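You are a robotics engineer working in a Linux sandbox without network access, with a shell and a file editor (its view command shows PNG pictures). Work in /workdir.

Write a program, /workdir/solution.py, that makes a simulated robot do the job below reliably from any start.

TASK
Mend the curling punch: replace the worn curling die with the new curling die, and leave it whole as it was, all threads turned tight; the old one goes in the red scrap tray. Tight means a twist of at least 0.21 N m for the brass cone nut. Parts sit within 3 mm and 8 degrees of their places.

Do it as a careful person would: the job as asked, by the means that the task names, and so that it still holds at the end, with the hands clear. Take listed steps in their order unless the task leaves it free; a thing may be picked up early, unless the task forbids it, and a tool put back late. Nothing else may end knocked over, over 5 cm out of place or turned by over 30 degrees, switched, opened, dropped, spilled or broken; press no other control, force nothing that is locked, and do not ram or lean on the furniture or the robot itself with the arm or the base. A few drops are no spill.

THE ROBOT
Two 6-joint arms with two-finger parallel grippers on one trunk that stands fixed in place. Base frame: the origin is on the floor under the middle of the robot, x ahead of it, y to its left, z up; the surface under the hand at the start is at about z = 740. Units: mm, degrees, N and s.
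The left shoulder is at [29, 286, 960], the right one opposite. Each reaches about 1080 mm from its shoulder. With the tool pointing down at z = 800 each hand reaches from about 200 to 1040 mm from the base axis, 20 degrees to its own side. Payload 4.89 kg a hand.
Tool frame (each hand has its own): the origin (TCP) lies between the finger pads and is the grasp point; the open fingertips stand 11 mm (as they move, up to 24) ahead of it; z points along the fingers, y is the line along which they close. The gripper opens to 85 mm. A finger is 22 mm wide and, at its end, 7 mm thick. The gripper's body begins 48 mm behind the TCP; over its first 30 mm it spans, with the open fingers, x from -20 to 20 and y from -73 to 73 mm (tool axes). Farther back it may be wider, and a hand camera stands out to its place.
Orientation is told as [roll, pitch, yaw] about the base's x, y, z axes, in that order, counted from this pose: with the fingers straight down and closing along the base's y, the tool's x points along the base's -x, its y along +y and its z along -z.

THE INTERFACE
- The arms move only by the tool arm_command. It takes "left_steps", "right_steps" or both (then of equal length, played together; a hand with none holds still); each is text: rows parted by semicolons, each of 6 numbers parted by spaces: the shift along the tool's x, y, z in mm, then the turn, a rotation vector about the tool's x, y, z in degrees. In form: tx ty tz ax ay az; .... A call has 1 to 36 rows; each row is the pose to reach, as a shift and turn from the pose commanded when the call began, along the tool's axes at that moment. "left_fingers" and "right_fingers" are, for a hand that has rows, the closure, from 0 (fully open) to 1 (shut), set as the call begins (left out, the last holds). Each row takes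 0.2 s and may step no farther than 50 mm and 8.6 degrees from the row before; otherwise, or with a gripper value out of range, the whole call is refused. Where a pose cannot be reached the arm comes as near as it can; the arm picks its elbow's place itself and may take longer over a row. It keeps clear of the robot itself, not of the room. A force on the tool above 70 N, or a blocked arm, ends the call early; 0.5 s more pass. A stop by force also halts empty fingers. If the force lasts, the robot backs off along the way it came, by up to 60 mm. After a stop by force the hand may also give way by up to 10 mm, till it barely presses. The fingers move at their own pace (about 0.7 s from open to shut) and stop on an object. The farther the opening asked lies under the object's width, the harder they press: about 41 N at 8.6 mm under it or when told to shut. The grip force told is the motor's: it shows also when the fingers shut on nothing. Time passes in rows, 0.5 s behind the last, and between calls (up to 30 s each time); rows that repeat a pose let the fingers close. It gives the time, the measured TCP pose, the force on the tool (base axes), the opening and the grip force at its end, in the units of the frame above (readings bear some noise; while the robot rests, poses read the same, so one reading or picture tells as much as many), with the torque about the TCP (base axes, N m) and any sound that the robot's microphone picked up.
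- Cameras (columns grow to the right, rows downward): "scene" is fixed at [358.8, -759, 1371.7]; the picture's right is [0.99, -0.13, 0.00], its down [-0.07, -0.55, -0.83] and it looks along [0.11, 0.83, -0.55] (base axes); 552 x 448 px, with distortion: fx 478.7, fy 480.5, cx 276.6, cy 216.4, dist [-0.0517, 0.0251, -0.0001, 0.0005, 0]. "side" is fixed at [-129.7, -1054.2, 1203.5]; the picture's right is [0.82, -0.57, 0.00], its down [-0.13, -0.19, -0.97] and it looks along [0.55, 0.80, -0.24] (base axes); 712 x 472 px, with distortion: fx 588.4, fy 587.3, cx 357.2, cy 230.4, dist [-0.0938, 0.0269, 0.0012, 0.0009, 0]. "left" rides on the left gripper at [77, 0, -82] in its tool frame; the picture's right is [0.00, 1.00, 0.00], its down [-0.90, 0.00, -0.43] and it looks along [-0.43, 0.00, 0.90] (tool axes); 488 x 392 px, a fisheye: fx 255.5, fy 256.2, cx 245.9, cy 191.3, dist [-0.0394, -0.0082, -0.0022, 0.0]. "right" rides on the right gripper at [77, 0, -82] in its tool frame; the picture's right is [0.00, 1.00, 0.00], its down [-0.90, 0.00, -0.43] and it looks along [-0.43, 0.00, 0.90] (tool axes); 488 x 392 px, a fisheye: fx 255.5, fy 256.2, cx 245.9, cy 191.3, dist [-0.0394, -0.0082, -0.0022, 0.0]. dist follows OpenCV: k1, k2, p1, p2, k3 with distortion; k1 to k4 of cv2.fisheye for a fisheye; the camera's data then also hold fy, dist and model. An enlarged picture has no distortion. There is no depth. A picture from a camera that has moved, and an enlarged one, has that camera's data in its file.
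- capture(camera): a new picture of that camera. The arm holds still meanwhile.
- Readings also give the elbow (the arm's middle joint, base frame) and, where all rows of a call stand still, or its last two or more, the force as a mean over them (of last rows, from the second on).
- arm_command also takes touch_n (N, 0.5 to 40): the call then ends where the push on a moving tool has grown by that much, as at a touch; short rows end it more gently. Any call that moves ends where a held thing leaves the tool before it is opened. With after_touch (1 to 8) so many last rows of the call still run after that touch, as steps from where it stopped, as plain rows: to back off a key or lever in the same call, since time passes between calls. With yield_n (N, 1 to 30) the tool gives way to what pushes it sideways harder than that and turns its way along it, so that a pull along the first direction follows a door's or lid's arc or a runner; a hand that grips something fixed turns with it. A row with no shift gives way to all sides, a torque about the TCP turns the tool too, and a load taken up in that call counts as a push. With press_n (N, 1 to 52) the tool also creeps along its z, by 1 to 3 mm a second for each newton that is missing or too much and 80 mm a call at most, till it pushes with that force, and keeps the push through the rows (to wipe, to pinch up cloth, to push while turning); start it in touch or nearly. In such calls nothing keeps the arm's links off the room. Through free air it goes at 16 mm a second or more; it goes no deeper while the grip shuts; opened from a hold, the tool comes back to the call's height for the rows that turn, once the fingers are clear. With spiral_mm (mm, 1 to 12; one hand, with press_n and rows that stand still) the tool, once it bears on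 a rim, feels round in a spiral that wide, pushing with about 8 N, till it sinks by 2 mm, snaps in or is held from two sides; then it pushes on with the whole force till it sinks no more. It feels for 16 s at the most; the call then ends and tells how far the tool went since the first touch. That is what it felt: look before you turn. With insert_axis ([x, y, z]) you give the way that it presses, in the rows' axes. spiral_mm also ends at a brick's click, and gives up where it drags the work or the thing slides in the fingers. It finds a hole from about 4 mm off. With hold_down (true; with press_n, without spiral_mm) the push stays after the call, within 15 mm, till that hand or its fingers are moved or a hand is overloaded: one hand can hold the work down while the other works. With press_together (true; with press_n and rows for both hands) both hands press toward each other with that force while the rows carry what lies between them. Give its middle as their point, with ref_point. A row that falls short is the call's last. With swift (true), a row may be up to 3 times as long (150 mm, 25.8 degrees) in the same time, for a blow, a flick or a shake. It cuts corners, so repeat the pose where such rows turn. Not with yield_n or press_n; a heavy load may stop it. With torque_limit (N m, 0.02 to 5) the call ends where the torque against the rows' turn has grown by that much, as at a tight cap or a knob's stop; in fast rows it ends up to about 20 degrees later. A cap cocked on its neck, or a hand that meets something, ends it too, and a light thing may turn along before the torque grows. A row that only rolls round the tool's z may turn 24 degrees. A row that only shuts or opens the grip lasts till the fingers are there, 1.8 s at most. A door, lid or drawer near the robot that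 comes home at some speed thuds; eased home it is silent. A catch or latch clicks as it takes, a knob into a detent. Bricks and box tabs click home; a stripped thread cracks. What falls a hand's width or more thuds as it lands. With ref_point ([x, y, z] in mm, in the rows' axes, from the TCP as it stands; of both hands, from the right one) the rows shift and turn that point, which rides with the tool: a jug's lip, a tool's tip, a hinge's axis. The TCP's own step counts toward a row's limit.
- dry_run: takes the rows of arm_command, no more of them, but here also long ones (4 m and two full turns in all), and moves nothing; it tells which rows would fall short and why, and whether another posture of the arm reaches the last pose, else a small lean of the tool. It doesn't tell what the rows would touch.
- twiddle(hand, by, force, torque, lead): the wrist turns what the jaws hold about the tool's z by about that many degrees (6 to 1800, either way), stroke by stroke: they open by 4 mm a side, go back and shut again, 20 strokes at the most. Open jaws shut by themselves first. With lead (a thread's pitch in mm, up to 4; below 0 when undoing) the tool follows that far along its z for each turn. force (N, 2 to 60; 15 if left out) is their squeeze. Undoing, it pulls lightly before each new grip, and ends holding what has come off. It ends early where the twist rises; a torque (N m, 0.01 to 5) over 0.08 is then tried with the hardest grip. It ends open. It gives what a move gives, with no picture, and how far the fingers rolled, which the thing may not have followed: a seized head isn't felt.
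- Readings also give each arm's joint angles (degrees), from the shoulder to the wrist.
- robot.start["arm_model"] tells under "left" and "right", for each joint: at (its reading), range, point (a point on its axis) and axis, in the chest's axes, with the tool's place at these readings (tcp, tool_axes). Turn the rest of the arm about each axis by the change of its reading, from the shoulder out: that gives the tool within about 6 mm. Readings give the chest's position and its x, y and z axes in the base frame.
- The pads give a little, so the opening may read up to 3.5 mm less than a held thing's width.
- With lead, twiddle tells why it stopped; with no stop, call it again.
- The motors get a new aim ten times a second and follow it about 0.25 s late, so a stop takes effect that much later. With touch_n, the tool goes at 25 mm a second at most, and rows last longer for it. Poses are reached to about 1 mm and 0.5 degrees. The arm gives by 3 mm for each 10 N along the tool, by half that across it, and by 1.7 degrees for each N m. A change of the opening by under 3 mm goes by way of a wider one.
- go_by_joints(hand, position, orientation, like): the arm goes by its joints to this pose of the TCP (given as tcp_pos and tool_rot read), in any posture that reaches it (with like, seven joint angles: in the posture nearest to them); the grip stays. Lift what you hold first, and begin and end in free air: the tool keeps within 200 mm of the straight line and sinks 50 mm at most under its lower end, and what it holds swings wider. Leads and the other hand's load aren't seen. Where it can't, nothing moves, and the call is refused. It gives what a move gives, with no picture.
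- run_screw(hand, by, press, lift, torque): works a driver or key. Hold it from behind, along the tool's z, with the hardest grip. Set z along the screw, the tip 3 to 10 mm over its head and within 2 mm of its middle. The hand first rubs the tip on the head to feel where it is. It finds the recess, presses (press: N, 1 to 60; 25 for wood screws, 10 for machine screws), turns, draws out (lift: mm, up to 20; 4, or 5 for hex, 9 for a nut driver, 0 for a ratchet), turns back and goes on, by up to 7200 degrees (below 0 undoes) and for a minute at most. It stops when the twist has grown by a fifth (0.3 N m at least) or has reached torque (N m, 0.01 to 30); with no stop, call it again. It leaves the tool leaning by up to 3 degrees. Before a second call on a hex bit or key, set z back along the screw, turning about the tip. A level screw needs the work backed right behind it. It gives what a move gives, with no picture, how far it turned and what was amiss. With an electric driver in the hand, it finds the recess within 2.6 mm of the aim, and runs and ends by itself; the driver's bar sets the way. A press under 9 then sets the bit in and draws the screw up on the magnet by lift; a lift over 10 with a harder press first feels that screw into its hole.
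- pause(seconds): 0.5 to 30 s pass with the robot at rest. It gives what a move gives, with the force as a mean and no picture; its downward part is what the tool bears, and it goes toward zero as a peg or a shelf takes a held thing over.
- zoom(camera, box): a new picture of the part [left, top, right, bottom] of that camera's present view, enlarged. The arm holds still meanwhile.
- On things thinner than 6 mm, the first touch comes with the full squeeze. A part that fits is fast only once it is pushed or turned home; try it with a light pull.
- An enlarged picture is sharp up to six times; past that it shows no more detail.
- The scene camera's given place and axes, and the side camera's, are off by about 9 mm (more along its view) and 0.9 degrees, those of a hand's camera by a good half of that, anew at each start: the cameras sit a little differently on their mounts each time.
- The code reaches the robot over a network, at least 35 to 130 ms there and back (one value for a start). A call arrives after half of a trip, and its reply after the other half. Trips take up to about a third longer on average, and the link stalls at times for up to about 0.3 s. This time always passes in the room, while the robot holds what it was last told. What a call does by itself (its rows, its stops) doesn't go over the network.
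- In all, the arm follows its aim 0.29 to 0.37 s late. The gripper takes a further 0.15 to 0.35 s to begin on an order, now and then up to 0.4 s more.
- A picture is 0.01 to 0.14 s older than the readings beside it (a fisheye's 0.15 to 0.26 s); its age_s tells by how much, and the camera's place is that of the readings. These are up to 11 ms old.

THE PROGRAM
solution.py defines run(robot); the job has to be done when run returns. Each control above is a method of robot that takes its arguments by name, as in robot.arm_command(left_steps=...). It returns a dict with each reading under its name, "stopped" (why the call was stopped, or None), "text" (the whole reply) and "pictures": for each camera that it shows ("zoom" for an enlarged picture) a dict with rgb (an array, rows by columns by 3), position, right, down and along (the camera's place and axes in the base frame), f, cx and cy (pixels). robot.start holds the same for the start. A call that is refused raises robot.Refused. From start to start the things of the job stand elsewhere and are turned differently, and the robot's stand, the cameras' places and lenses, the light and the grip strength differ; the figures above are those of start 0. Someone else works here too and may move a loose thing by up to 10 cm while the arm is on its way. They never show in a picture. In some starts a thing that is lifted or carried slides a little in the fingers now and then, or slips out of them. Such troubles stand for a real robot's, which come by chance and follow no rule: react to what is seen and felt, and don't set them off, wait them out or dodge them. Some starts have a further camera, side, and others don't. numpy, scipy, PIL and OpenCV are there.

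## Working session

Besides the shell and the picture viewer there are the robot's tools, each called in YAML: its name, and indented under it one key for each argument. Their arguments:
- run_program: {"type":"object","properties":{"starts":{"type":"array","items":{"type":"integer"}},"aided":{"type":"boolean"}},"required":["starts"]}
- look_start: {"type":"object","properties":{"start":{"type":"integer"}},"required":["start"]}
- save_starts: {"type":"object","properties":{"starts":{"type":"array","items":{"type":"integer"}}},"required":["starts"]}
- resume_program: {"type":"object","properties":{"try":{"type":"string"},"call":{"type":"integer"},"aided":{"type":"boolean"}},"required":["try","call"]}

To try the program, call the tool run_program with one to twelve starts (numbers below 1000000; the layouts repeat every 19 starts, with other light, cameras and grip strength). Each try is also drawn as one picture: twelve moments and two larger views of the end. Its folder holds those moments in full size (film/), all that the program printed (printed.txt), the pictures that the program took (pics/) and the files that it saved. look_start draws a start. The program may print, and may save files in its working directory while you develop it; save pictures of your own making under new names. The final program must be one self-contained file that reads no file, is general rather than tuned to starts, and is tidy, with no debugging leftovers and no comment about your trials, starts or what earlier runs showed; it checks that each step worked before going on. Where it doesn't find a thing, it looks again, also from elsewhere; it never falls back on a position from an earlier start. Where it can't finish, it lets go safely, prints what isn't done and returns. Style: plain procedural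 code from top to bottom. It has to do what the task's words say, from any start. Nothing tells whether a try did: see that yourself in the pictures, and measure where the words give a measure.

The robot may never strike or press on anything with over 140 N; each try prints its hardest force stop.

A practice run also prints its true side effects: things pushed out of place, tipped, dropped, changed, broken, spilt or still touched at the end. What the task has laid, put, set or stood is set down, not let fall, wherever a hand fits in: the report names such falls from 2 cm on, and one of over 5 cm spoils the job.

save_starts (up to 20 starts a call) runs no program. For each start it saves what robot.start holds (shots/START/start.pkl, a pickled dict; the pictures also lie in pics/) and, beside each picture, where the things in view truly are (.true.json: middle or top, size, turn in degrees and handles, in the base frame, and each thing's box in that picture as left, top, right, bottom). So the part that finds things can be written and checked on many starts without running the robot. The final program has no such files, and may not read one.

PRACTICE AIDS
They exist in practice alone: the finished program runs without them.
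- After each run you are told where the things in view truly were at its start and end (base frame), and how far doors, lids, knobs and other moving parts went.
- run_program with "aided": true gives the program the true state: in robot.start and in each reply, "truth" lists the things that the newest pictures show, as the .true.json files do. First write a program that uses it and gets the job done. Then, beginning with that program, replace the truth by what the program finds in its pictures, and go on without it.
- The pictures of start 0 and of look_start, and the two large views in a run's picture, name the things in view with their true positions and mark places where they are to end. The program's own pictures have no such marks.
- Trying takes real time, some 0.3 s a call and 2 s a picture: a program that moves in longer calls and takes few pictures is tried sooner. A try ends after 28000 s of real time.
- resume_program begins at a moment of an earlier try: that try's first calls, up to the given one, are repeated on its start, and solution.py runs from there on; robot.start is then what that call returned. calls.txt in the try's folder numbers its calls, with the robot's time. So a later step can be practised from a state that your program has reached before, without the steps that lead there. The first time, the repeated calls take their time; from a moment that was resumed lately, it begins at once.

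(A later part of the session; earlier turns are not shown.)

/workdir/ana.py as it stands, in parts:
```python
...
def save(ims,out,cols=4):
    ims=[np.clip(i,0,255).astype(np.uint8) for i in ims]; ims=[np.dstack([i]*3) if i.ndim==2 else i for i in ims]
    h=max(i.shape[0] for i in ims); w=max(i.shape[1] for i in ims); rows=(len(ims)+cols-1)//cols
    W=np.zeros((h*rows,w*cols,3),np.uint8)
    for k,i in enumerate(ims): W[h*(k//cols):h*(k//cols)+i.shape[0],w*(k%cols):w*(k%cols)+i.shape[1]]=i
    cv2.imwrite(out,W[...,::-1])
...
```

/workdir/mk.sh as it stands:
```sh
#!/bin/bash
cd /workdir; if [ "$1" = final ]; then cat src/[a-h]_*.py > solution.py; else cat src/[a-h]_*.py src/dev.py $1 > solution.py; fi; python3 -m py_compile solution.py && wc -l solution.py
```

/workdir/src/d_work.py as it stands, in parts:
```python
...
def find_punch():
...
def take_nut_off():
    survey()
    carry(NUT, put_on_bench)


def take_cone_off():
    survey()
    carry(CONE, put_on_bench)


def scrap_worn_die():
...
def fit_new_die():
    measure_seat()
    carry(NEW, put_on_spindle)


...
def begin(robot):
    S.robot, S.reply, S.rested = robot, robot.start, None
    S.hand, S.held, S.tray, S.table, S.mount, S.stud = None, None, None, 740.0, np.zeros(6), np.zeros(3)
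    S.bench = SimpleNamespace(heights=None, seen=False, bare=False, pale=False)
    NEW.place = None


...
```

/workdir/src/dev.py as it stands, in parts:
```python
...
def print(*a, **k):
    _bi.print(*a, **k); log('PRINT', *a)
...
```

run_program:
  starts: [52,53,54,55,56,57,58,59,60,61,62,63]

```text
start 52: the program ran to its end; ended at 613 s after 326 calls; force stops 0; side effects: none; picture: runs/026_start52/film.png
truly, at the start (base frame, mm): new curling die middle [407.0, 174.0, 748.0], turned 23.0 degrees; nylon pilot cone middle [535.0, 110.0, 835.0], turned -90.0 degrees; brass cone nut middle [535.0, 110.0, 861.0], turned -90.0 degrees; worn curling die middle [535.0, 110.0, 810.0], turned -90.0 degrees; red scrap tray top [445.0, 37.0, 744.0], turned -113.0 degrees; brass ejector middle [629.0, 495.0, 774.0], turned -90.0 degrees; brass ejector middle [687.0, 495.0, 774.0], turned -90.0 degrees; brass ejector middle [745.0, 495.0, 774.0], turned -90.0 degrees; nylon cup mould middle [645.0, 578.0, 764.0], turned -90.0 degrees; red scrap tray middle [445.0, 37.0, 751.0], turned -113.0 degrees; brass ejector middle [803.0, 495.0, 774.0], turned -90.0 degrees; nylon cup mould middle [742.0, 578.0, 764.0], turned -90.0 degrees; curling punch leaflet middle [767.0, 174.0, 873.0], turned -84.0 degrees
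truly, at the end (base frame, mm): new curling die middle [535.0, 110.0, 810.0], turned 30.0 degrees; nylon pilot cone middle [535.0, 110.0, 835.0], turned -99.0 degrees; brass cone nut middle [535.0, 110.0, 861.0], turned 104.0 degrees; worn curling die middle [444.0, 37.0, 752.0], turned -156.0 degrees; red scrap tray top [445.0, 37.0, 744.0], turned -113.0 degrees; curling punch leaflet middle [767.0, 174.0, 873.0], turned -84.0 degrees; red scrap tray middle [445.0, 37.0, 751.0], turned -113.0 degrees
Trying again: the brass cone nut slipped out of the fingers.
The punch is mended; the nut bore a twist of 0.39 N m.

start 53: the program ran to its end; ended at 578 s after 301 calls; force stops 0; side effects: none; picture: runs/026_start53/film.png
truly, at the start (base frame, mm): new curling die middle [316.0, 135.0, 748.0], turned 111.0 degrees; nylon pilot cone middle [385.0, 60.0, 835.0], turned -90.0 degrees; brass cone nut middle [385.0, 60.0, 861.0], turned -90.0 degrees; worn curling die middle [385.0, 60.0, 810.0], turned -90.0 degrees; red scrap tray top [297.0, -56.0, 744.0], turned -70.0 degrees; brass ejector middle [653.0, 445.0, 774.0], turned -90.0 degrees; brass ejector middle [711.0, 445.0, 774.0], turned -90.0 degrees; brass ejector middle [595.0, 445.0, 774.0], turned -90.0 degrees; brass ejector middle [537.0, 445.0, 774.0], turned -90.0 degrees; blue clamp bell middle [695.0, 524.0, 765.0], turned -90.0 degrees; brass ejector middle [479.0, 445.0, 774.0], turned -90.0 degrees; nylon cup mould middle [592.0, 528.0, 764.0], turned -90.0 degrees; nylon cup mould middle [689.0, 625.0, 764.0], turned -90.0 degrees; nylon cup mould middle [495.0, 528.0, 764.0], turned -90.0 degrees; five-cup stack middle [600.0, -330.0, 773.0], turned -140.0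 degrees; nylon cup mould middle [592.0, 625.0, 764.0], turned -90.0 degrees
truly, at the end (base frame, mm): new curling die middle [385.0, 60.0, 810.0], turned 89.0 degrees; nylon pilot cone middle [385.0, 60.0, 835.0], turned -90.0 degrees; brass cone nut middle [385.0, 60.0, 861.0], turned 98.0 degrees; worn curling die middle [297.0, -56.0, 752.0], turned -24.0 degrees; red scrap tray top [297.0, -56.0, 744.0], turned -70.0 degrees; five-cup stack middle [570.0, -425.0, 773.0], turned -70.0 degrees; curling punch leaflet middle [643.0, 102.0, 873.0], turned -88.0 degrees; red scrap tray middle [297.0, -56.0, 751.0], turned -70.0 degrees; five-cup stack middle [600.0, -330.0, 773.0], turned -140.0 degrees; five-cup stack middle [675.0, -415.0, 773.0], turned -15.0 degrees
The punch is mended; the nut bore a twist of 0.36 N m.

start 54: the program ran to its end; ended at 634 s after 339 calls; force stops 0; side effects: none; picture: runs/026_start54/film.png
truly, at the start (base frame, mm): new curling die middle [277.0, -16.0, 748.0], turned 37.0 degrees; nylon pilot cone middle [385.0, -40.0, 835.0], turned -90.0 degrees; brass cone nut middle [385.0, -40.0, 861.0], turned -90.0 degrees; worn curling die middle [385.0, -40.0, 810.0], turned -90.0 degrees; red scrap tray top [357.0, 98.0, 744.0], turned -100.0 degrees; curling punch leaflet middle [618.0, 74.0, 873.0], turned -83.0 degrees; brass ejector middle [537.0, 345.0, 774.0], turned -90.0 degrees; brass ejector middle [479.0, 345.0, 774.0], turned -90.0 degrees; brass ejector middle [595.0, 345.0, 774.0], turned -90.0 degrees; brass ejector middle [653.0, 345.0, 774.0], turned -90.0 degrees; brass ejector middle [711.0, 345.0, 774.0], turned -90.0 degrees; red scrap tray middle [357.0, 98.0, 751.0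], turned -100.0 degrees; five-cup stack middle [600.0, -430.0, 773.0], turned -140.0 degrees; nylon cup mould middle [495.0, 428.0, 764.0], turned -90.0 degrees; nylon cup mould middle [592.0, 428.0, 764.0], turned -90.0 degrees; five-cup stack middle [705.0, -420.0, 773.0], turned -90.0 degrees
truly, at the end (base frame, mm): new curling die middle [385.0, -40.0, 810.0], turned 30.0 degrees; nylon pilot cone middle [385.0, -40.0, 835.0], turned -60.0 degrees; brass cone nut middle [385.0, -40.0, 861.0], turned 30.0 degrees; worn curling die middle [357.0, 96.0, 752.0], turned -148.0 degrees; red scrap tray top [357.0, 98.0, 744.0], turned -100.0 degrees; nylon cup mould middle [495.0, 525.0, 764.0], turned -90.0 degrees; brass ejector middle [479.0, 345.0, 774.0], turned -90.0 degrees; nylon cup mould middle [495.0, 428.0, 764.0], turned -90.0 degrees; brass ejector middle [537.0, 345.0, 774.0], turned -90.0 degrees; nylon cup mould middle [592.0, 525.0, 764.0], turned -90.0 degrees; curling punch leaflet middle [618.0, 74.0, 873.0], turned -83.0 degrees; nylon cup mould middle [592.0, 428.0, 764.0], turned -90.0 degrees; brass ejector middle [595.0, 345.0, 774.0], turned -90.0 degrees; red scrap tray middle [357.0, 98.0, 751.0], turned -100.0 degrees; brass ejector middle [653.0, 345.0, 774.0], turned -90.0 degrees; nylon cup mould middle [689.0, 525.0, 764.0], turned -90.0 degrees
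Trying again: the brass cone nut slipped out of the fingers.
Trying again: the brass cone nut slipped out of the fingers.
The punch is mended; the nut bore a twist of 0.36 N m.

start 55: the program ran to its end; ended at 567 s after 303 calls; force stops 0; side effects: none; picture: runs/026_start55/film.png
truly, at the start (base frame, mm): new curling die middle [461.0, 149.0, 748.0], turned -130.0 degrees; nylon pilot cone middle [435.0, 10.0, 835.0], turned -90.0 degrees; brass cone nut middle [435.0, 10.0, 861.0], turned -90.0 degrees; worn curling die middle [435.0, 10.0, 810.0], turned -90.0 degrees; red scrap tray top [414.0, -121.0, 744.0], turned -100.0 degrees; five-cup stack middle [650.0, -380.0, 773.0], turned -140.0 degrees; five-cup stack middle [755.0, -370.0, 773.0], turned -90.0 degrees; brass ejector middle [587.0, 395.0, 774.0], turned -90.0 degrees; brass ejector middle [529.0, 395.0, 774.0], turned -90.0 degrees; five-cup stack middle [725.0, -465.0, 773.0], turned -15.0 degrees; five-cup stack middle [620.0, -475.0, 773.0], turned -70.0 degrees; curling punch leaflet middle [636.0, 72.0, 873.0], turned -95.0 degrees; brass ejector middle [645.0, 395.0, 774.0], turned -90.0 degrees; brass ejector middle [703.0, 395.0, 774.0], turned -90.0 degrees; red scrap tray middle [414.0, -121.0, 751.0], turned -100.0 degrees; brass ejector middle [761.0, 395.0, 774.0], turned -90.0 degrees
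truly, at the end (base frame, mm): new curling die middle [435.0, 10.0, 810.0], turned -150.0 degrees; nylon pilot cone middle [435.0, 10.0, 835.0], turned -62.0 degrees; brass cone nut middle [435.0, 10.0, 861.0], turned 69.0 degrees; worn curling die middle [415.0, -122.0, 752.0], turned -144.0 degrees; red scrap tray top [414.0, -121.0, 744.0], turned -100.0 degrees; curling punch leaflet middle [636.0, 72.0, 873.0], turned -95.0 degrees; five-cup stack middle [620.0, -475.0, 773.0], turned -70.0 degrees; red scrap tray middle [414.0, -121.0, 751.0], turned -100.0 degrees; five-cup stack middle [650.0, -380.0, 773.0], turned -140.0 degrees; five-cup stack middle [725.0, -465.0, 773.0], turned -15.0 degrees
The punch is mended; the nut bore a twist of 0.37 N m.

start 56: the program ran to its end; ended at 581 s after 312 calls; force stops 0; side effects: none; picture: runs/026_start56/film.png
truly, at the start (base frame, mm): new curling die middle [385.0, 159.0, 748.0], turned 111.0 degrees; nylon pilot cone middle [385.0, 10.0, 835.0], turned -90.0 degrees; brass cone nut middle [385.0, 10.0, 861.0], turned -90.0 degrees; worn curling die middle [385.0, 10.0, 810.0], turned -90.0 degrees; red scrap tray top [301.0, -118.0, 744.0], turned -111.0 degrees; brass ejector middle [479.0, 395.0, 774.0], turned -90.0 degrees; curling punch leaflet middle [581.0, 88.0, 873.0], turned -97.0 degrees; brass ejector middle [537.0, 395.0, 774.0], turned -90.0 degrees; brass ejector middle [595.0, 395.0, 774.0], turned -90.0 degrees; brass ejector middle [653.0, 395.0, 774.0], turned -90.0 degrees; five-cup stack middle [600.0, -380.0, 773.0], turned -140.0 degrees; brass ejector middle [711.0, 395.0, 774.0], turned -90.0 degrees; nylon cup mould middle [495.0, 478.0, 764.0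], turned -90.0 degrees; five-cup stack middle [705.0, -370.0, 773.0], turned -90.0 degrees
truly, at the end (base frame, mm): new curling die middle [385.0, 10.0, 810.0], turned 90.0 degrees; nylon pilot cone middle [385.0, 10.0, 835.0], turned -77.0 degrees; brass cone nut middle [385.0, 10.0, 861.0], turned 89.0 degrees; worn curling die middle [303.0, -118.0, 752.0], turned -66.0 degrees; red scrap tray top [301.0, -118.0, 744.0], turned -111.0 degrees; curling punch leaflet middle [581.0, 88.0, 873.0], turned -97.0 degrees; five-cup stack middle [570.0, -475.0, 773.0], turned -70.0 degrees; five-cup stack middle [600.0, -380.0, 773.0], turned -140.0 degrees; red scrap tray middle [301.0, -118.0, 751.0], turned -111.0 degrees; five-cup stack middle [675.0, -465.0, 773.0], turned -15.0 degrees
The punch is mended; the nut bore a twist of 0.37 N m.

start 57: the program ran to its end; ended at 598 s after 314 calls; force stops 0; side effects: none; picture: runs/026_start57/film.png
truly, at the start (base frame, mm): new curling die middle [468.0, 133.0, 748.0], turned 66.0 degrees; nylon pilot cone middle [485.0, -90.0, 835.0], turned -90.0 degrees; brass cone nut middle [485.0, -90.0, 861.0], turned -90.0 degrees; worn curling die middle [485.0, -90.0, 810.0], turned -90.0 degrees; red scrap tray top [397.0, -187.0, 744.0], turned -59.0 degrees; brass ejector middle [579.0, 295.0, 774.0], turned -90.0 degrees; brass ejector middle [637.0, 295.0, 774.0], turned -90.0 degrees; brass ejector middle [695.0, 295.0, 774.0], turned -90.0 degrees; red scrap tray middle [397.0, -187.0, 751.0], turned -59.0 degrees; brass ejector middle [753.0, 295.0, 774.0], turned -90.0 degrees; nylon cup mould middle [595.0, 378.0, 764.0], turned -90.0 degrees; curling punch leaflet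 middle [780.0, -33.0, 873.0], turned -81.0 degrees; nylon cup mould middle [692.0, 378.0, 764.0], turned -90.0 degrees; brass ejector middle [811.0, 295.0, 774.0], turned -90.0 degrees; five-cup stack middle [700.0, -480.0, 773.0], turned -140.0 degrees
truly, at the end (base frame, mm): new curling die middle [485.0, -90.0, 810.0], turned 88.0 degrees; nylon pilot cone middle [485.0, -90.0, 835.0], turned -93.0 degrees; brass cone nut middle [485.0, -90.0, 861.0], turned 56.0 degrees; worn curling die middle [399.0, -188.0, 752.0], turned -105.0 degrees; red scrap tray top [397.0, -187.0, 744.0], turned -59.0 degrees; nylon cup mould middle [595.0, 475.0, 764.0], turned -90.0 degrees; red scrap tray middle [397.0, -187.0, 751.0], turned -59.0 degrees; nylon cup mould middle [595.0, 378.0, 764.0], turned -90.0 degrees; brass ejector middle [579.0, 295.0, 774.0], turned -90.0 degrees; curling punch leaflet middle [780.0, -33.0, 873.0], turned -81.0 degrees; nylon cup mould middle [692.0, 475.0, 764.0], turned -90.0 degrees; brass ejector middle [637.0, 295.0, 774.0], turned -90.0 degrees
The punch is mended; the nut bore a twist of 0.39 N m.

start 58: the program ran to its end; ended at 586 s after 311 calls; force stops 0; side effects: none; picture: runs/026_start58/film.png
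truly, at the start (base frame, mm): new curling die middle [413.0, 49.0, 748.0], turned -65.0 degrees; nylon pilot cone middle [385.0, -90.0, 835.0], turned -90.0 degrees; brass cone nut middle [385.0, -90.0, 861.0], turned -90.0 degrees; worn curling die middle [385.0, -90.0, 810.0], turned -90.0 degrees; red scrap tray top [383.0, -218.0, 744.0], turned -75.0 degrees; five-cup stack middle [600.0, -480.0, 773.0], turned -140.0 degrees; five-cup stack middle [705.0, -470.0, 773.0], turned -90.0 degrees; five-cup stack middle [570.0, -575.0, 773.0], turned -70.0 degrees; five-cup stack middle [675.0, -565.0, 773.0], turned -15.0 degrees; curling punch leaflet middle [650.0, -50.0, 873.0], turned -98.0 degrees; brass ejector middle [479.0, 295.0, 774.0], turned -90.0 degrees; brass ejector middle [537.0, 295.0, 774.0], turned -90.0 degrees
truly, at the end (base frame, mm): new curling die middle [385.0, -90.0, 810.0], turned -90.0 degrees; nylon pilot cone middle [385.0, -90.0, 835.0], turned -91.0 degrees; brass cone nut middle [385.0, -90.0, 861.0], turned 96.0 degrees; worn curling die middle [383.0, -220.0, 752.0], turned -120.0 degrees; red scrap tray top [383.0, -218.0, 744.0], turned -75.0 degrees; nylon cup mould middle [495.0, 475.0, 764.0], turned -90.0 degrees; nylon cup mould middle [592.0, 475.0, 764.0], turned -90.0 degrees; nylon cup mould middle [495.0, 378.0, 764.0], turned -90.0 degrees; curling punch leaflet middle [650.0, -50.0, 873.0], turned -98.0 degrees; red scrap tray middle [383.0, -218.0, 751.0], turned -75.0 degrees; brass ejector middle [479.0, 295.0, 774.0], turned -90.0 degrees; brass ejector middle [537.0, 295.0, 774.0], turned -90.0 degrees; nylon cup mould middle [592.0, 378.0, 764.0], turned -90.0 degrees; brass ejector middle [595.0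, 295.0, 774.0], turned -90.0 degrees; nylon cup mould middle [689.0, 475.0, 764.0], turned -90.0 degrees
The punch is mended; the nut bore a twist of 0.36 N m.

start 59: the program ran to its end; ended at 925 s after 418 calls; force stops 0; side effects: curl die old was dropped, not set down; picture: runs/026_start59/film.png
truly, at the start (base frame, mm): new curling die middle [313.0, 177.0, 748.0], turned 102.0 degrees; nylon pilot cone middle [385.0, 60.0, 835.0], turned -90.0 degrees; brass cone nut middle [385.0, 60.0, 861.0], turned -90.0 degrees; worn curling die middle [385.0, 60.0, 810.0], turned -90.0 degrees; red scrap tray top [418.0, -39.0, 744.0], turned -106.0 degrees; brass ejector middle [595.0, 445.0, 774.0], turned -90.0 degrees; brass ejector middle [653.0, 445.0, 774.0], turned -90.0 degrees; brass ejector middle [537.0, 445.0, 774.0], turned -90.0 degrees; brass ejector middle [711.0, 445.0, 774.0], turned -90.0 degrees; brass ejector middle [479.0, 445.0, 774.0], turned -90.0 degrees; nylon cup mould middle [592.0, 528.0, 764.0], turned -90.0 degrees; blue clamp bell middle [695.0, 524.0, 765.0], turned -90.0 degrees; nylon cup mould middle [495.0, 528.0, 764.0], turned -90.0 degrees; curling punch leaflet middle [635.0, 153.0, 873.0], turned -98.0 degrees; red scrap tray middle [418.0, -39.0, 751.0], turned -106.0 degrees; five-cup stack middle [600.0, -330.0, 773.0], turned -140.0 degrees
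truly, at the end (base frame, mm): new curling die middle [385.0, 60.0, 810.0], turned 89.0 degrees; nylon pilot cone middle [385.0, 60.0, 835.0], turned -77.0 degrees; brass cone nut middle [385.0, 60.0, 861.0], turned 54.0 degrees; worn curling die middle [380.0, -25.0, 752.0], turned -37.0 degrees; red scrap tray top [358.0, -34.0, 744.0], turned -107.0 degrees; five-cup stack middle [570.0, -425.0, 773.0], turned -70.0 degrees; red scrap tray middle [358.0, -34.0, 751.0], turned -107.0 degrees; curling punch leaflet middle [635.0, 153.0, 873.0], turned -98.0 degrees; five-cup stack middle [600.0, -330.0, 773.0], turned -140.0 degrees; five-cup stack middle [675.0, -415.0, 773.0], turned -15.0 degrees
Trying again: the worn die slipped out of the fingers.
The punch is mended; the nut bore a twist of 0.38 N m.

start 60: the program ran to its end; ended at 586 s after 313 calls; force stops 0; side effects: none; picture: runs/026_start60/film.png
truly, at the start (base frame, mm): new curling die middle [432.0, 70.0, 748.0], turned -169.0 degrees; nylon pilot cone middle [435.0, -40.0, 835.0], turned -90.0 degrees; brass cone nut middle [435.0, -40.0, 861.0], turned -90.0 degrees; worn curling die middle [435.0, -40.0, 810.0], turned -90.0 degrees; red scrap tray top [438.0, -169.0, 744.0], turned -87.0 degrees; curling punch leaflet middle [662.0, 15.0, 873.0], turned -86.0 degrees; brass ejector middle [529.0, 345.0, 774.0], turned -90.0 degrees; brass ejector middle [587.0, 345.0, 774.0], turned -90.0 degrees; brass ejector middle [645.0, 345.0, 774.0], turned -90.0 degrees; red scrap tray middle [438.0, -169.0, 751.0], turned -87.0 degrees; brass ejector middle [703.0, 345.0, 774.0], turned -90.0 degrees; five-cup stack middle [650.0, -430.0, 773.0], turned -140.0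 degrees; brass ejector middle [761.0, 345.0, 774.0], turned -90.0 degrees; nylon cup mould middle [545.0, 428.0, 764.0], turned -90.0 degrees; nylon cup mould middle [642.0, 428.0, 764.0], turned -90.0 degrees
truly, at the end (base frame, mm): new curling die middle [435.0, -40.0, 810.0], turned -151.0 degrees; nylon pilot cone middle [435.0, -40.0, 835.0], turned -92.0 degrees; brass cone nut middle [435.0, -40.0, 861.0], turned 107.0 degrees; worn curling die middle [439.0, -170.0, 752.0], turned -132.0 degrees; red scrap tray top [438.0, -169.0, 744.0], turned -87.0 degrees; curling punch leaflet middle [662.0, 15.0, 873.0], turned -86.0 degrees; nylon cup mould middle [545.0, 525.0, 764.0], turned -90.0 degrees; brass ejector middle [529.0, 345.0, 774.0], turned -90.0 degrees; nylon cup mould middle [545.0, 428.0, 764.0], turned -90.0 degrees; brass ejector middle [587.0, 345.0, 774.0], turned -90.0 degrees; red scrap tray middle [438.0, -169.0, 751.0], turned -87.0 degrees; nylon cup mould middle [642.0, 525.0, 764.0], turned -90.0 degrees; nylon cup mould middle [642.0, 428.0, 764.0], turned -90.0 degrees; brass ejector middle [645.0, 345.0, 774.0], turned -90.0 degrees
The punch is mended; the nut bore a twist of 0.35 N m.

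start 61: the program ran to its end; ended at 586 s after 318 calls; force stops 0; side effects: none; picture: runs/026_start61/film.png
truly, at the start (base frame, mm): new curling die middle [872.0, 95.0, 748.0], turned 146.0 degrees; nylon pilot cone middle [668.0, -18.0, 835.0], turned -135.0 degrees; brass cone nut middle [668.0, -18.0, 861.0], turned -135.0 degrees; worn curling die middle [668.0, -18.0, 810.0], turned -135.0 degrees; red scrap tray top [626.0, -151.0, 744.0], turned -153.0 degrees; five-cup stack middle [544.0, -446.0, 773.0], turned 175.0 degrees; red scrap tray middle [626.0, -151.0, 751.0], turned -153.0 degrees; five-cup stack middle [626.0, -513.0, 773.0], turned -135.0 degrees; five-cup stack middle [456.0, -492.0, 773.0], turned -115.0 degrees; curling punch leaflet middle [890.0, -201.0, 873.0], turned -129.0 degrees; five-cup stack middle [537.0, -559.0, 773.0], turned -60.0 degrees
truly, at the end (base frame, mm): new curling die middle [668.0, -18.0, 810.0], turned 164.0 degrees; nylon pilot cone middle [668.0, -18.0, 835.0], turned -151.0 degrees; brass cone nut middle [668.0, -18.0, 861.0], turned 56.0 degrees; worn curling die middle [626.0, -152.0, 752.0], turned -65.0 degrees; red scrap tray top [626.0, -151.0, 744.0], turned -153.0 degrees; five-cup stack middle [456.0, -492.0, 773.0], turned -115.0 degrees; five-cup stack middle [537.0, -559.0, 773.0], turned -60.0 degrees; five-cup stack middle [544.0, -446.0, 773.0], turned 175.0 degrees; five-cup stack middle [626.0, -513.0, 773.0], turned -135.0 degrees; red scrap tray middle [626.0, -151.0, 751.0], turned -153.0 degrees; curling punch leaflet middle [890.0, -201.0, 873.0], turned -129.0 degrees; sleeving leaflet middle [572.0, -805.0, 873.0], turned -135.0 degrees
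Trying again: the worn die slipped out of the fingers.
The punch is mended; the nut bore a twist of 0.37 N m.

start 62: the program ran to its end; ended at 593 s after 311 calls; force stops 0; side effects: none; picture: runs/026_start62/film.png
truly, at the start (base frame, mm): new curling die middle [532.0, 269.0, 748.0], turned 153.0 degrees; nylon pilot cone middle [435.0, 110.0, 835.0], turned -90.0 degrees; brass cone nut middle [435.0, 110.0, 861.0], turned -90.0 degrees; worn curling die middle [435.0, 110.0, 810.0], turned -90.0 degrees; red scrap tray top [468.0, -25.0, 744.0], turned -76.0 degrees; red scrap tray middle [468.0, -25.0, 751.0], turned -76.0 degrees; five-cup stack middle [650.0, -280.0, 773.0], turned -140.0 degrees; five-cup stack middle [755.0, -270.0, 773.0], turned -90.0 degrees; brass ejector middle [529.0, 495.0, 774.0], turned -90.0 degrees; five-cup stack middle [620.0, -375.0, 773.0], turned -70.0 degrees; brass ejector middle [587.0, 495.0, 774.0], turned -90.0 degrees; curling punch leaflet middle [720.0, 188.0, 873.0], turned -93.0 degrees; brass ejector middle [645.0, 495.0, 774.0], turned -90.0 degrees; five-cup stack middle [725.0, -365.0, 773.0], turned -15.0 degrees; brass ejector middle [703.0, 495.0, 774.0], turned -90.0 degrees
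truly, at the end (base frame, mm): new curling die middle [435.0, 110.0, 810.0], turned 150.0 degrees; nylon pilot cone middle [435.0, 110.0, 835.0], turned -77.0 degrees; brass cone nut middle [435.0, 110.0, 861.0], turned 45.0 degrees; worn curling die middle [469.0, -24.0, 752.0], turned -120.0 degrees; red scrap tray top [468.0, -25.0, 744.0], turned -76.0 degrees; red scrap tray middle [468.0, -25.0, 751.0], turned -76.0 degrees; five-cup stack middle [620.0, -375.0, 773.0], turned -70.0 degrees; curling punch leaflet middle [720.0, 188.0, 873.0], turned -93.0 degrees
The punch is mended; the nut bore a twist of 0.37 N m.

start 63: the program ran to its end; ended at 906 s after 395 calls; force stops 1, the hardest at 76 N; side effects: curl die old was dropped, not set down; picture: runs/026_start63/film.png
truly, at the start (base frame, mm): new curling die middle [459.0, 305.0, 748.0], turned -168.0 degrees; nylon pilot cone middle [385.0, 110.0, 835.0], turned -90.0 degrees; brass cone nut middle [385.0, 110.0, 861.0], turned -90.0 degrees; worn curling die middle [385.0, 110.0, 810.0], turned -90.0 degrees; red scrap tray top [351.0, 2.0, 744.0], turned -54.0 degrees; brass ejector middle [479.0, 495.0, 774.0], turned -90.0 degrees; brass ejector middle [537.0, 495.0, 774.0], turned -90.0 degrees; brass ejector middle [595.0, 495.0, 774.0], turned -90.0 degrees; brass ejector middle [653.0, 495.0, 774.0], turned -90.0 degrees; curling punch leaflet middle [649.0, 232.0, 873.0], turned -95.0 degrees; nylon cup mould middle [495.0, 578.0, 764.0], turned -90.0 degrees; nylon cup mould middle [592.0, 578.0, 764.0], turned -90.0 degrees; brass ejector middle [711.0, 495.0, 774.0], turned -90.0 degrees; red scrap tray middle [351.0, 2.0, 751.0], turned -54.0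 degrees; five-cup stack middle [600.0, -280.0, 773.0], turned -140.0 degrees; nylon cup mould middle [495.0, 675.0, 764.0], turned -90.0 degrees
truly, at the end (base frame, mm): new curling die middle [385.0, 110.0, 810.0], turned -150.0 degrees; nylon pilot cone middle [385.0, 110.0, 835.0], turned -89.0 degrees; brass cone nut middle [385.0, 110.0, 861.0], turned 158.0 degrees; worn curling die middle [352.0, -7.0, 773.0], turned -103.0 degrees; red scrap tray top [350.0, -6.0, 744.0], turned -46.0 degrees; five-cup stack middle [570.0, -375.0, 773.0], turned -70.0 degrees; red scrap tray middle [350.0, -6.0, 751.0], turned -46.0 degrees; curling punch leaflet middle [649.0, 232.0, 873.0], turned -95.0 degrees; five-cup stack middle [675.0, -365.0, 773.0], turned -15.0 degrees; five-cup stack middle [600.0, -280.0, 773.0], turned -140.0 degrees
Trying again: the worn die slipped out of the fingers.
The punch is mended; the nut bore a twist of 0.38 N m.
```

View /workdir/runs/026_start59/film.png

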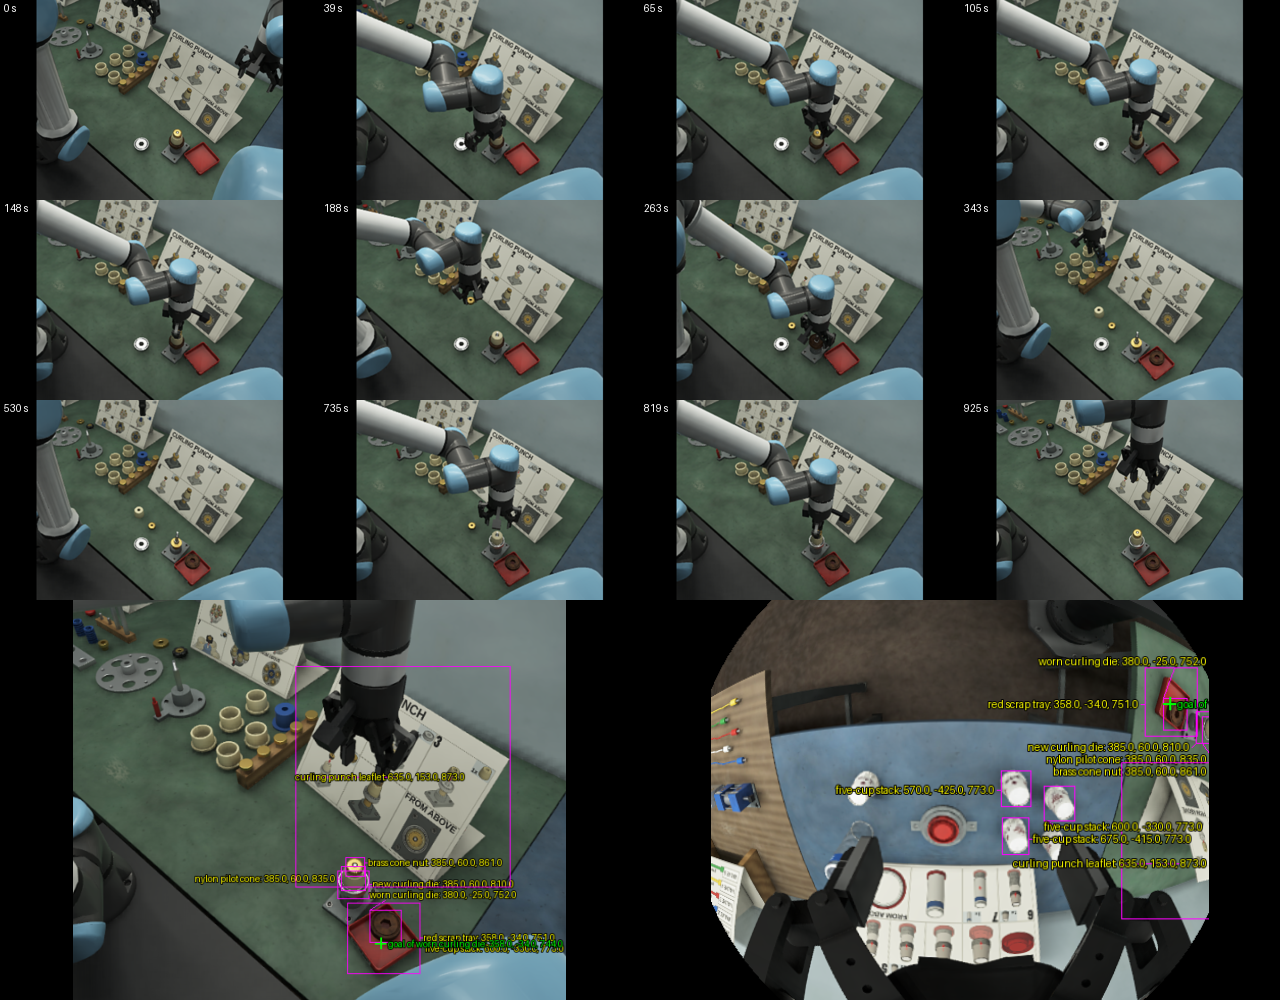

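View /workdir/runs/026_start63/film.png

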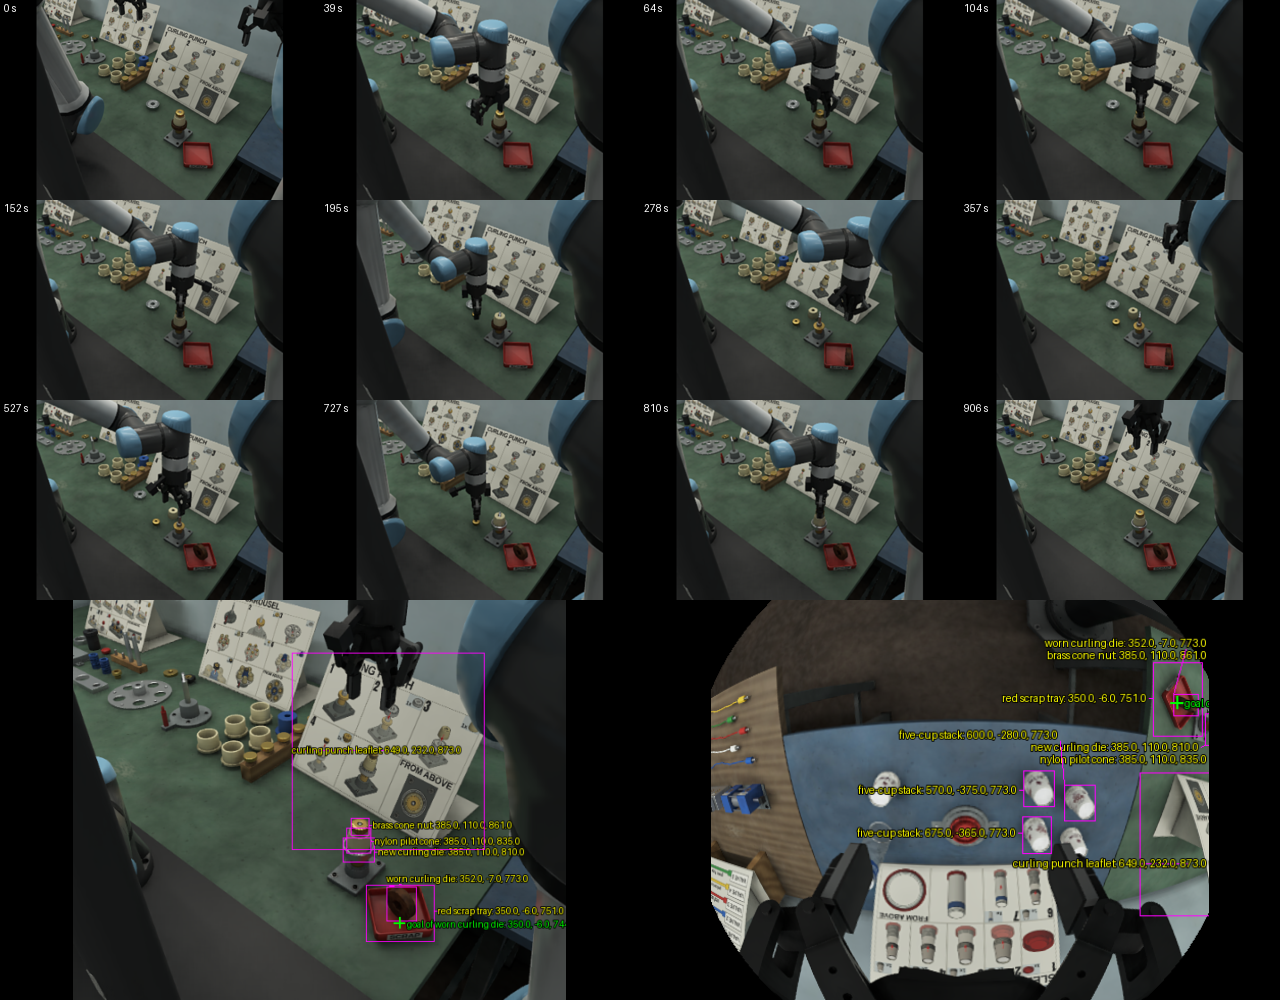

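```bash
cd /workdir; ls runs/026_start59 runs/026_start59/pics | head -120 | tr '\n' ' '; echo; sed -n '150,175p' runs/026_start59/calls.txt | cut -c1-200
```

```text
runs/026_start59: calls.txt film film.png pics printed.txt solution.py  runs/026_start59/pics: 000_left.json 000_left.png 000_right.json 000_right.png 000_scene.json 000_scene.png 000_side.json 000_side.png 008_left.json 008_left.png 011_zoom.json 011_zoom.png 015_zoom.json 015_zoom.png 018_zoom.json 018_zoom.png 022_zoom.json 022_zoom.png 026_zoom.json 026_zoom.png 029_zoom.json 029_zoom.png 033_zoom.json 033_zoom.png 037_zoom.json 037_zoom.png 040_left.json 040_left.png 044_zoom.json 044_zoom.png 049_zoom.json 049_zoom.png 127_left.json 127_left.png 128_zoom.json 128_zoom.png 136_zoom.json 136_zoom.png 141_left.json 141_left.png 144_zoom.json 144_zoom.png 152_left.json 152_left.png 153_zoom.json 153_zoom.png 161_zoom.json 161_zoom.png 166_left.json 166_left.png 169_zoom.json 169_zoom.png 182_left.json 182_left.png 185_zoom.json 185_zoom.png 191_zoom.json 191_zoom.png 200_zoom.json 200_zoom.png 204_zoom.json 204_zoom.png 209_left.json 209_left.png 213_zoom.json 213_zoom.png 219_zoom.json 219_zoom.png 226_zoom.json 226_zoom.png 229_zoom.json 229_zoom.png 234_zoom.json 234_zoom.png 238_left.json 238_left.png 241_zoom.json 241_zoom.png 247_zoom.json 247_zoom.png 255_zoom.json 255_zoom.png 259_zoom.json 259_zoom.png 263_zoom.json 263_zoom.png 268_left.json 268_left.png 271_zoom.json 271_zoom.png 276_zoom.json 276_zoom.png 285_left.json 285_left.png 288_zoom.json 288_zoom.png 293_zoom.json 293_zoom.png 302_zoom.json 302_zoom.png 306_zoom.json 306_zoom.png 309_left.json 309_left.png 312_zoom.json 312_zoom.png 315_left.json 315_left.png 318_zoom.json 318_zoom.png 323_zoom.json 
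150 285.7 s arm_command
151 286.8 s pause
152 286.9 s zoom
153 289.2 s dry_run
154 292.6 s arm_command
155 298.0 s arm_command
156 299.1 s pause
157 299.3 s zoom
158 301.2 s arm_command
159 304.1 s arm_command
160 306.0 s arm_command
161 308.6 s arm_command
162 311.6 s arm_command
163 315.5 s arm_command
164 316.7 s pause
165 316.8 s zoom
166 342.6 s arm_command
167 343.8 s pause
168 343.9 s zoom
169 366.7 s arm_command
170 369.7 s arm_command
171 370.8 s pause
172 370.9 s capture
173 374.6 s arm_command
174 375.9 s arm_command
175 377.1 s pause
```

```bash
cd /workdir && cat > mont.py <<'EOF'
import sys,glob,os
from PIL import Image, ImageDraw
d=sys.argv[1]; lo,hi=int(sys.argv[2]),int(sys.argv[3]); cols=int(sys.argv[4]) if len(sys.argv)>4 else 6
fs=[f for f in sorted(glob.glob(d+'/pics/*.png')) if lo<=int(os.path.basename(f)[:3])<=hi]
w=1500//cols; rows=(len(fs)+cols-1)//cols
m=Image.new('RGB',(cols*w,rows*w))
for i,f in enumerate(fs):
    im=Image.open(f).convert('RGB'); im.thumbnail((w,w)); ImageDraw.Draw(im).text((3,3),os.path.basename(f)[:8],fill=(255,255,0)); m.paste(im,(i%cols*w,i//cols*w))
m.save('pics/m.png'); print(len(fs))
EOF
python3 mont.py runs/026_start59 166 312 7 && cp pics/m.png pics/m59.png; python3 mont.py runs/026_start63 166 290 7 && cp pics/m.png pics/m63.png
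```

```text
29
23
```

View /workdir/pics/m59.png

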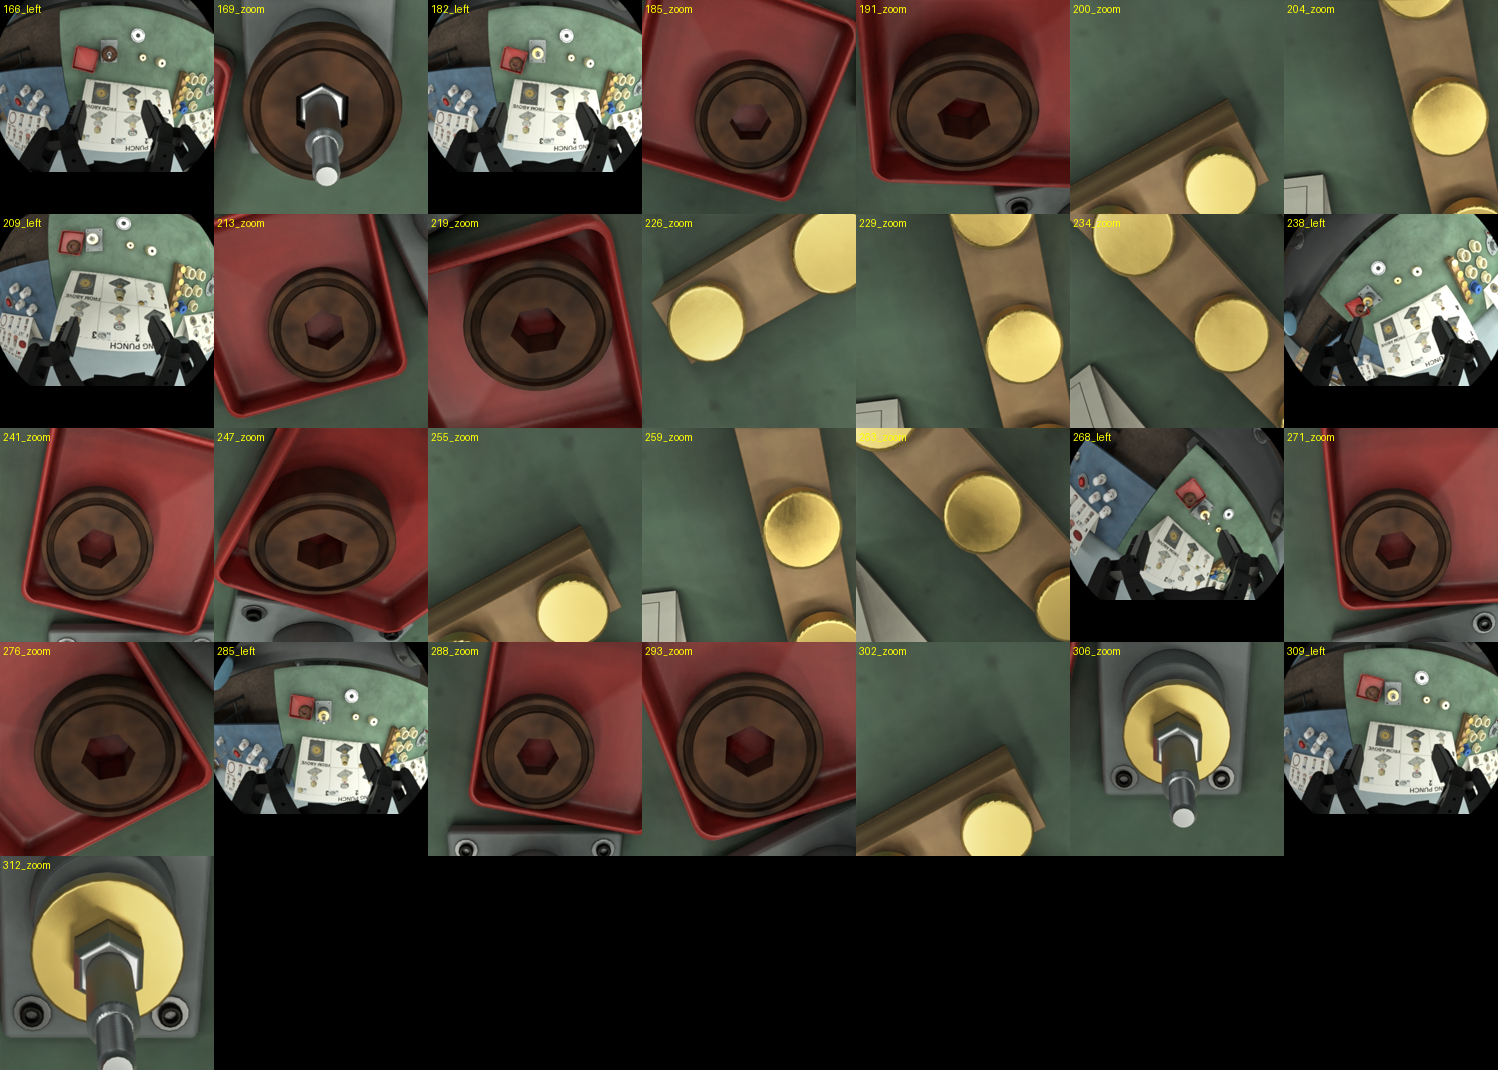

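View /workdir/pics/m63.png

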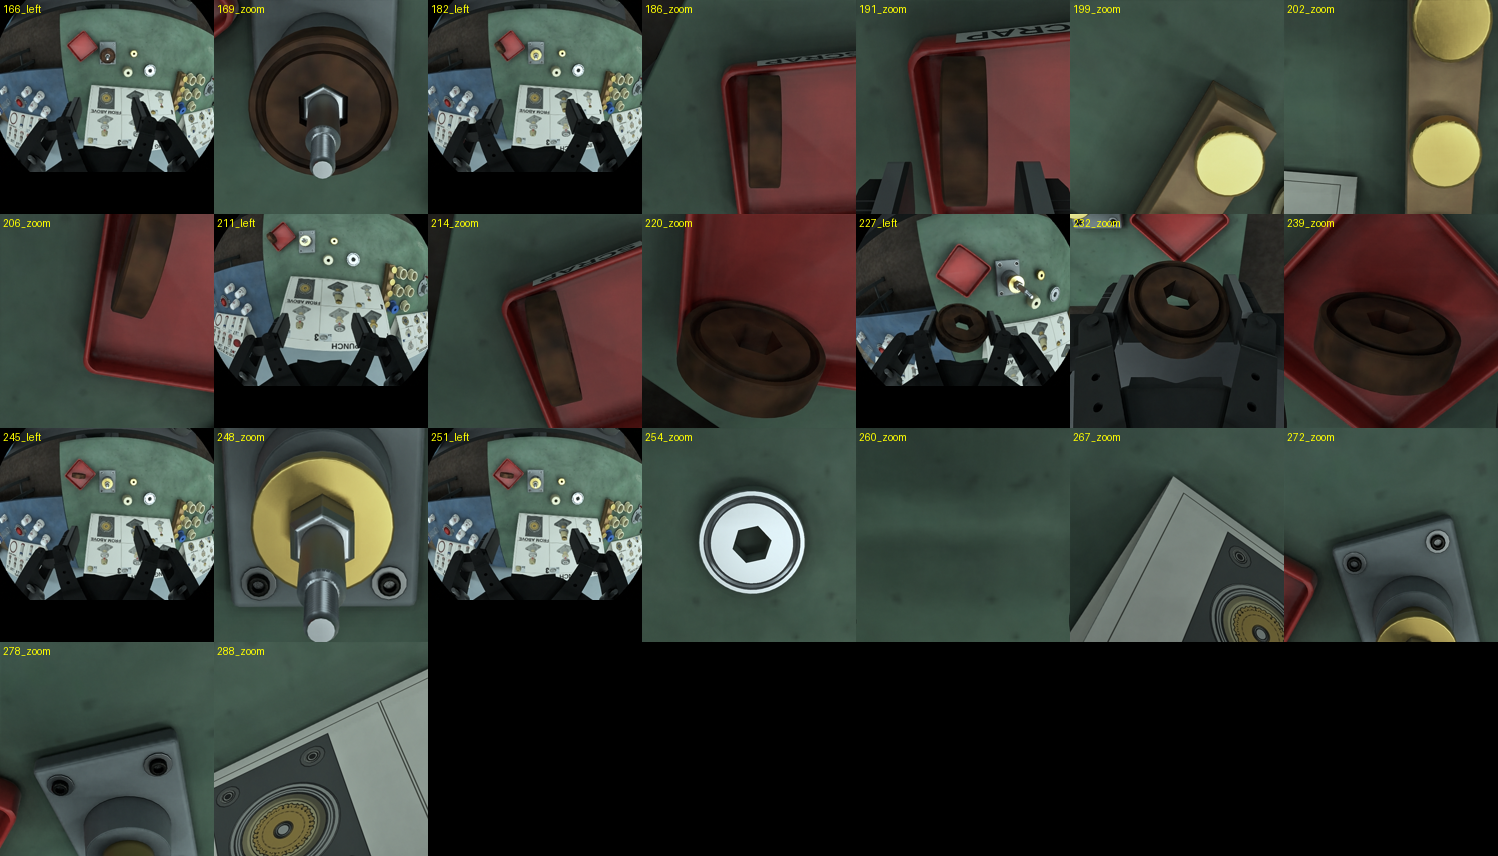

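```bash
cd /workdir && cat > src/x_part.py <<'EOF'

def _run(robot):
    begin(robot)
    find_punch(); take_nut_off(); take_cone_off(); scrap_worn_die(); fit_new_die()
EOF
./mk.sh src/x_part.py; cat lg.py; cat runs/026_start63/printed.txt; sed -n '140,200p' runs/026_start63/calls.txt | tr '\n' ';'
```

```text
1426 solution.py
# compact story of a run's log
import sys,re
a,b=(int(sys.argv[2]),int(sys.argv[3])) if len(sys.argv)>3 else (0,10**6)
n=0;last=None
for l in open(sys.argv[1]+'/log.txt'):
    m=re.match(r'#(\d+)',l)
    if m: n=int(m.group(1))
    if not a<=n<=b: continue
    l=l.rstrip()
    if re.search(r'>> (choose_grip|PRINT|DROPPED|TIPPED)',l): print(n,re.sub(r'lean=\[(.*?), (.*?), .*?\]',lambda m:'tilt=%d'%round((float(m.group(1))**2+float(m.group(2))**2)**.5),l[5:])[:120])
    elif 'stopped' in l and not re.search('set_down|quarter_turn|put_on_spindle|roll<',l) or 'left ' in l and 'held thing' in l:
        print(n,l.split()[1][:34],*re.findall(r'p=\[.*?\]|r=\[.*?\]|F=\[.*?\]|w=\S+',l),l.split('hand)')[-1][:30])
    elif ' zoom ' in l and 'look_at' in l or ' capture ' in l:
        t=' | '.join(re.sub(r' y-?\d+','',x) for x in re.findall(r'(?:new c|nylon|brass|worn |red s) -?\d+ -?\d+ \d+ y-?\d+ t\d+',l))
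        items=set(t.split(' | ')); ch=items-(last or set()); last=(last or set())-{x for x in (last or set()) if x[:5] in {y[:5] for y in items}}|items
        if ch: print(n,'   truth:',' | '.join(sorted(ch)))
Trying again: the worn die slipped out of the fingers.
The punch is mended; the nut bore a twist of 0.38 N m.
140 263.1 s arm_command;141 268.3 s arm_command;142 270.4 s arm_command;143 275.7 s arm_command;144 278.2 s arm_command;145 279.8 s pause;146 282.0 s arm_command;147 284.5 s arm_command;148 286.5 s arm_command;149 287.6 s pause;150 287.8 s capture;151 292.1 s arm_command;152 293.2 s pause;153 293.3 s zoom;154 299.8 s dry_run;155 301.2 s arm_command;156 305.9 s arm_command;157 307.0 s pause;158 307.1 s zoom;159 310.8 s arm_command;160 314.0 s arm_command;161 315.0 s arm_command;162 317.9 s arm_command;163 322.2 s arm_command;164 323.4 s pause;165 323.5 s zoom;166 325.9 s arm_command;167 327.0 s pause;168 327.2 s zoom;169 331.7 s arm_command;170 332.9 s pause;171 333.0 s zoom;172 357.1 s arm_command;173 359.5 s arm_command;174 360.7 s pause;175 360.8 s capture;176 365.0 s arm_command;177 366.1 s pause;178 366.2 s zoom;179 372.3 s dry_run;180 375.3 s arm_command;181 379.9 s arm_command;182 381.1 s pause;183 381.2 s zoom;184 384.3 s arm_command;185 387.9 s arm_command;186 390.2 s arm_command;187 393.0 s arm_command;188 395.5 s arm_command;189 396.8 s pause;190 396.9 s capture;191 402.7 s arm_command;192 404.3 s arm_command;193 405.4 s pause;194 405.6 s zoom;195 409.7 s arm_command;196 412.1 s arm_command;197 414.3 s arm_command;198 416.2 s arm_command;199 418.4 s arm_command;200 419.6 s pause;
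```

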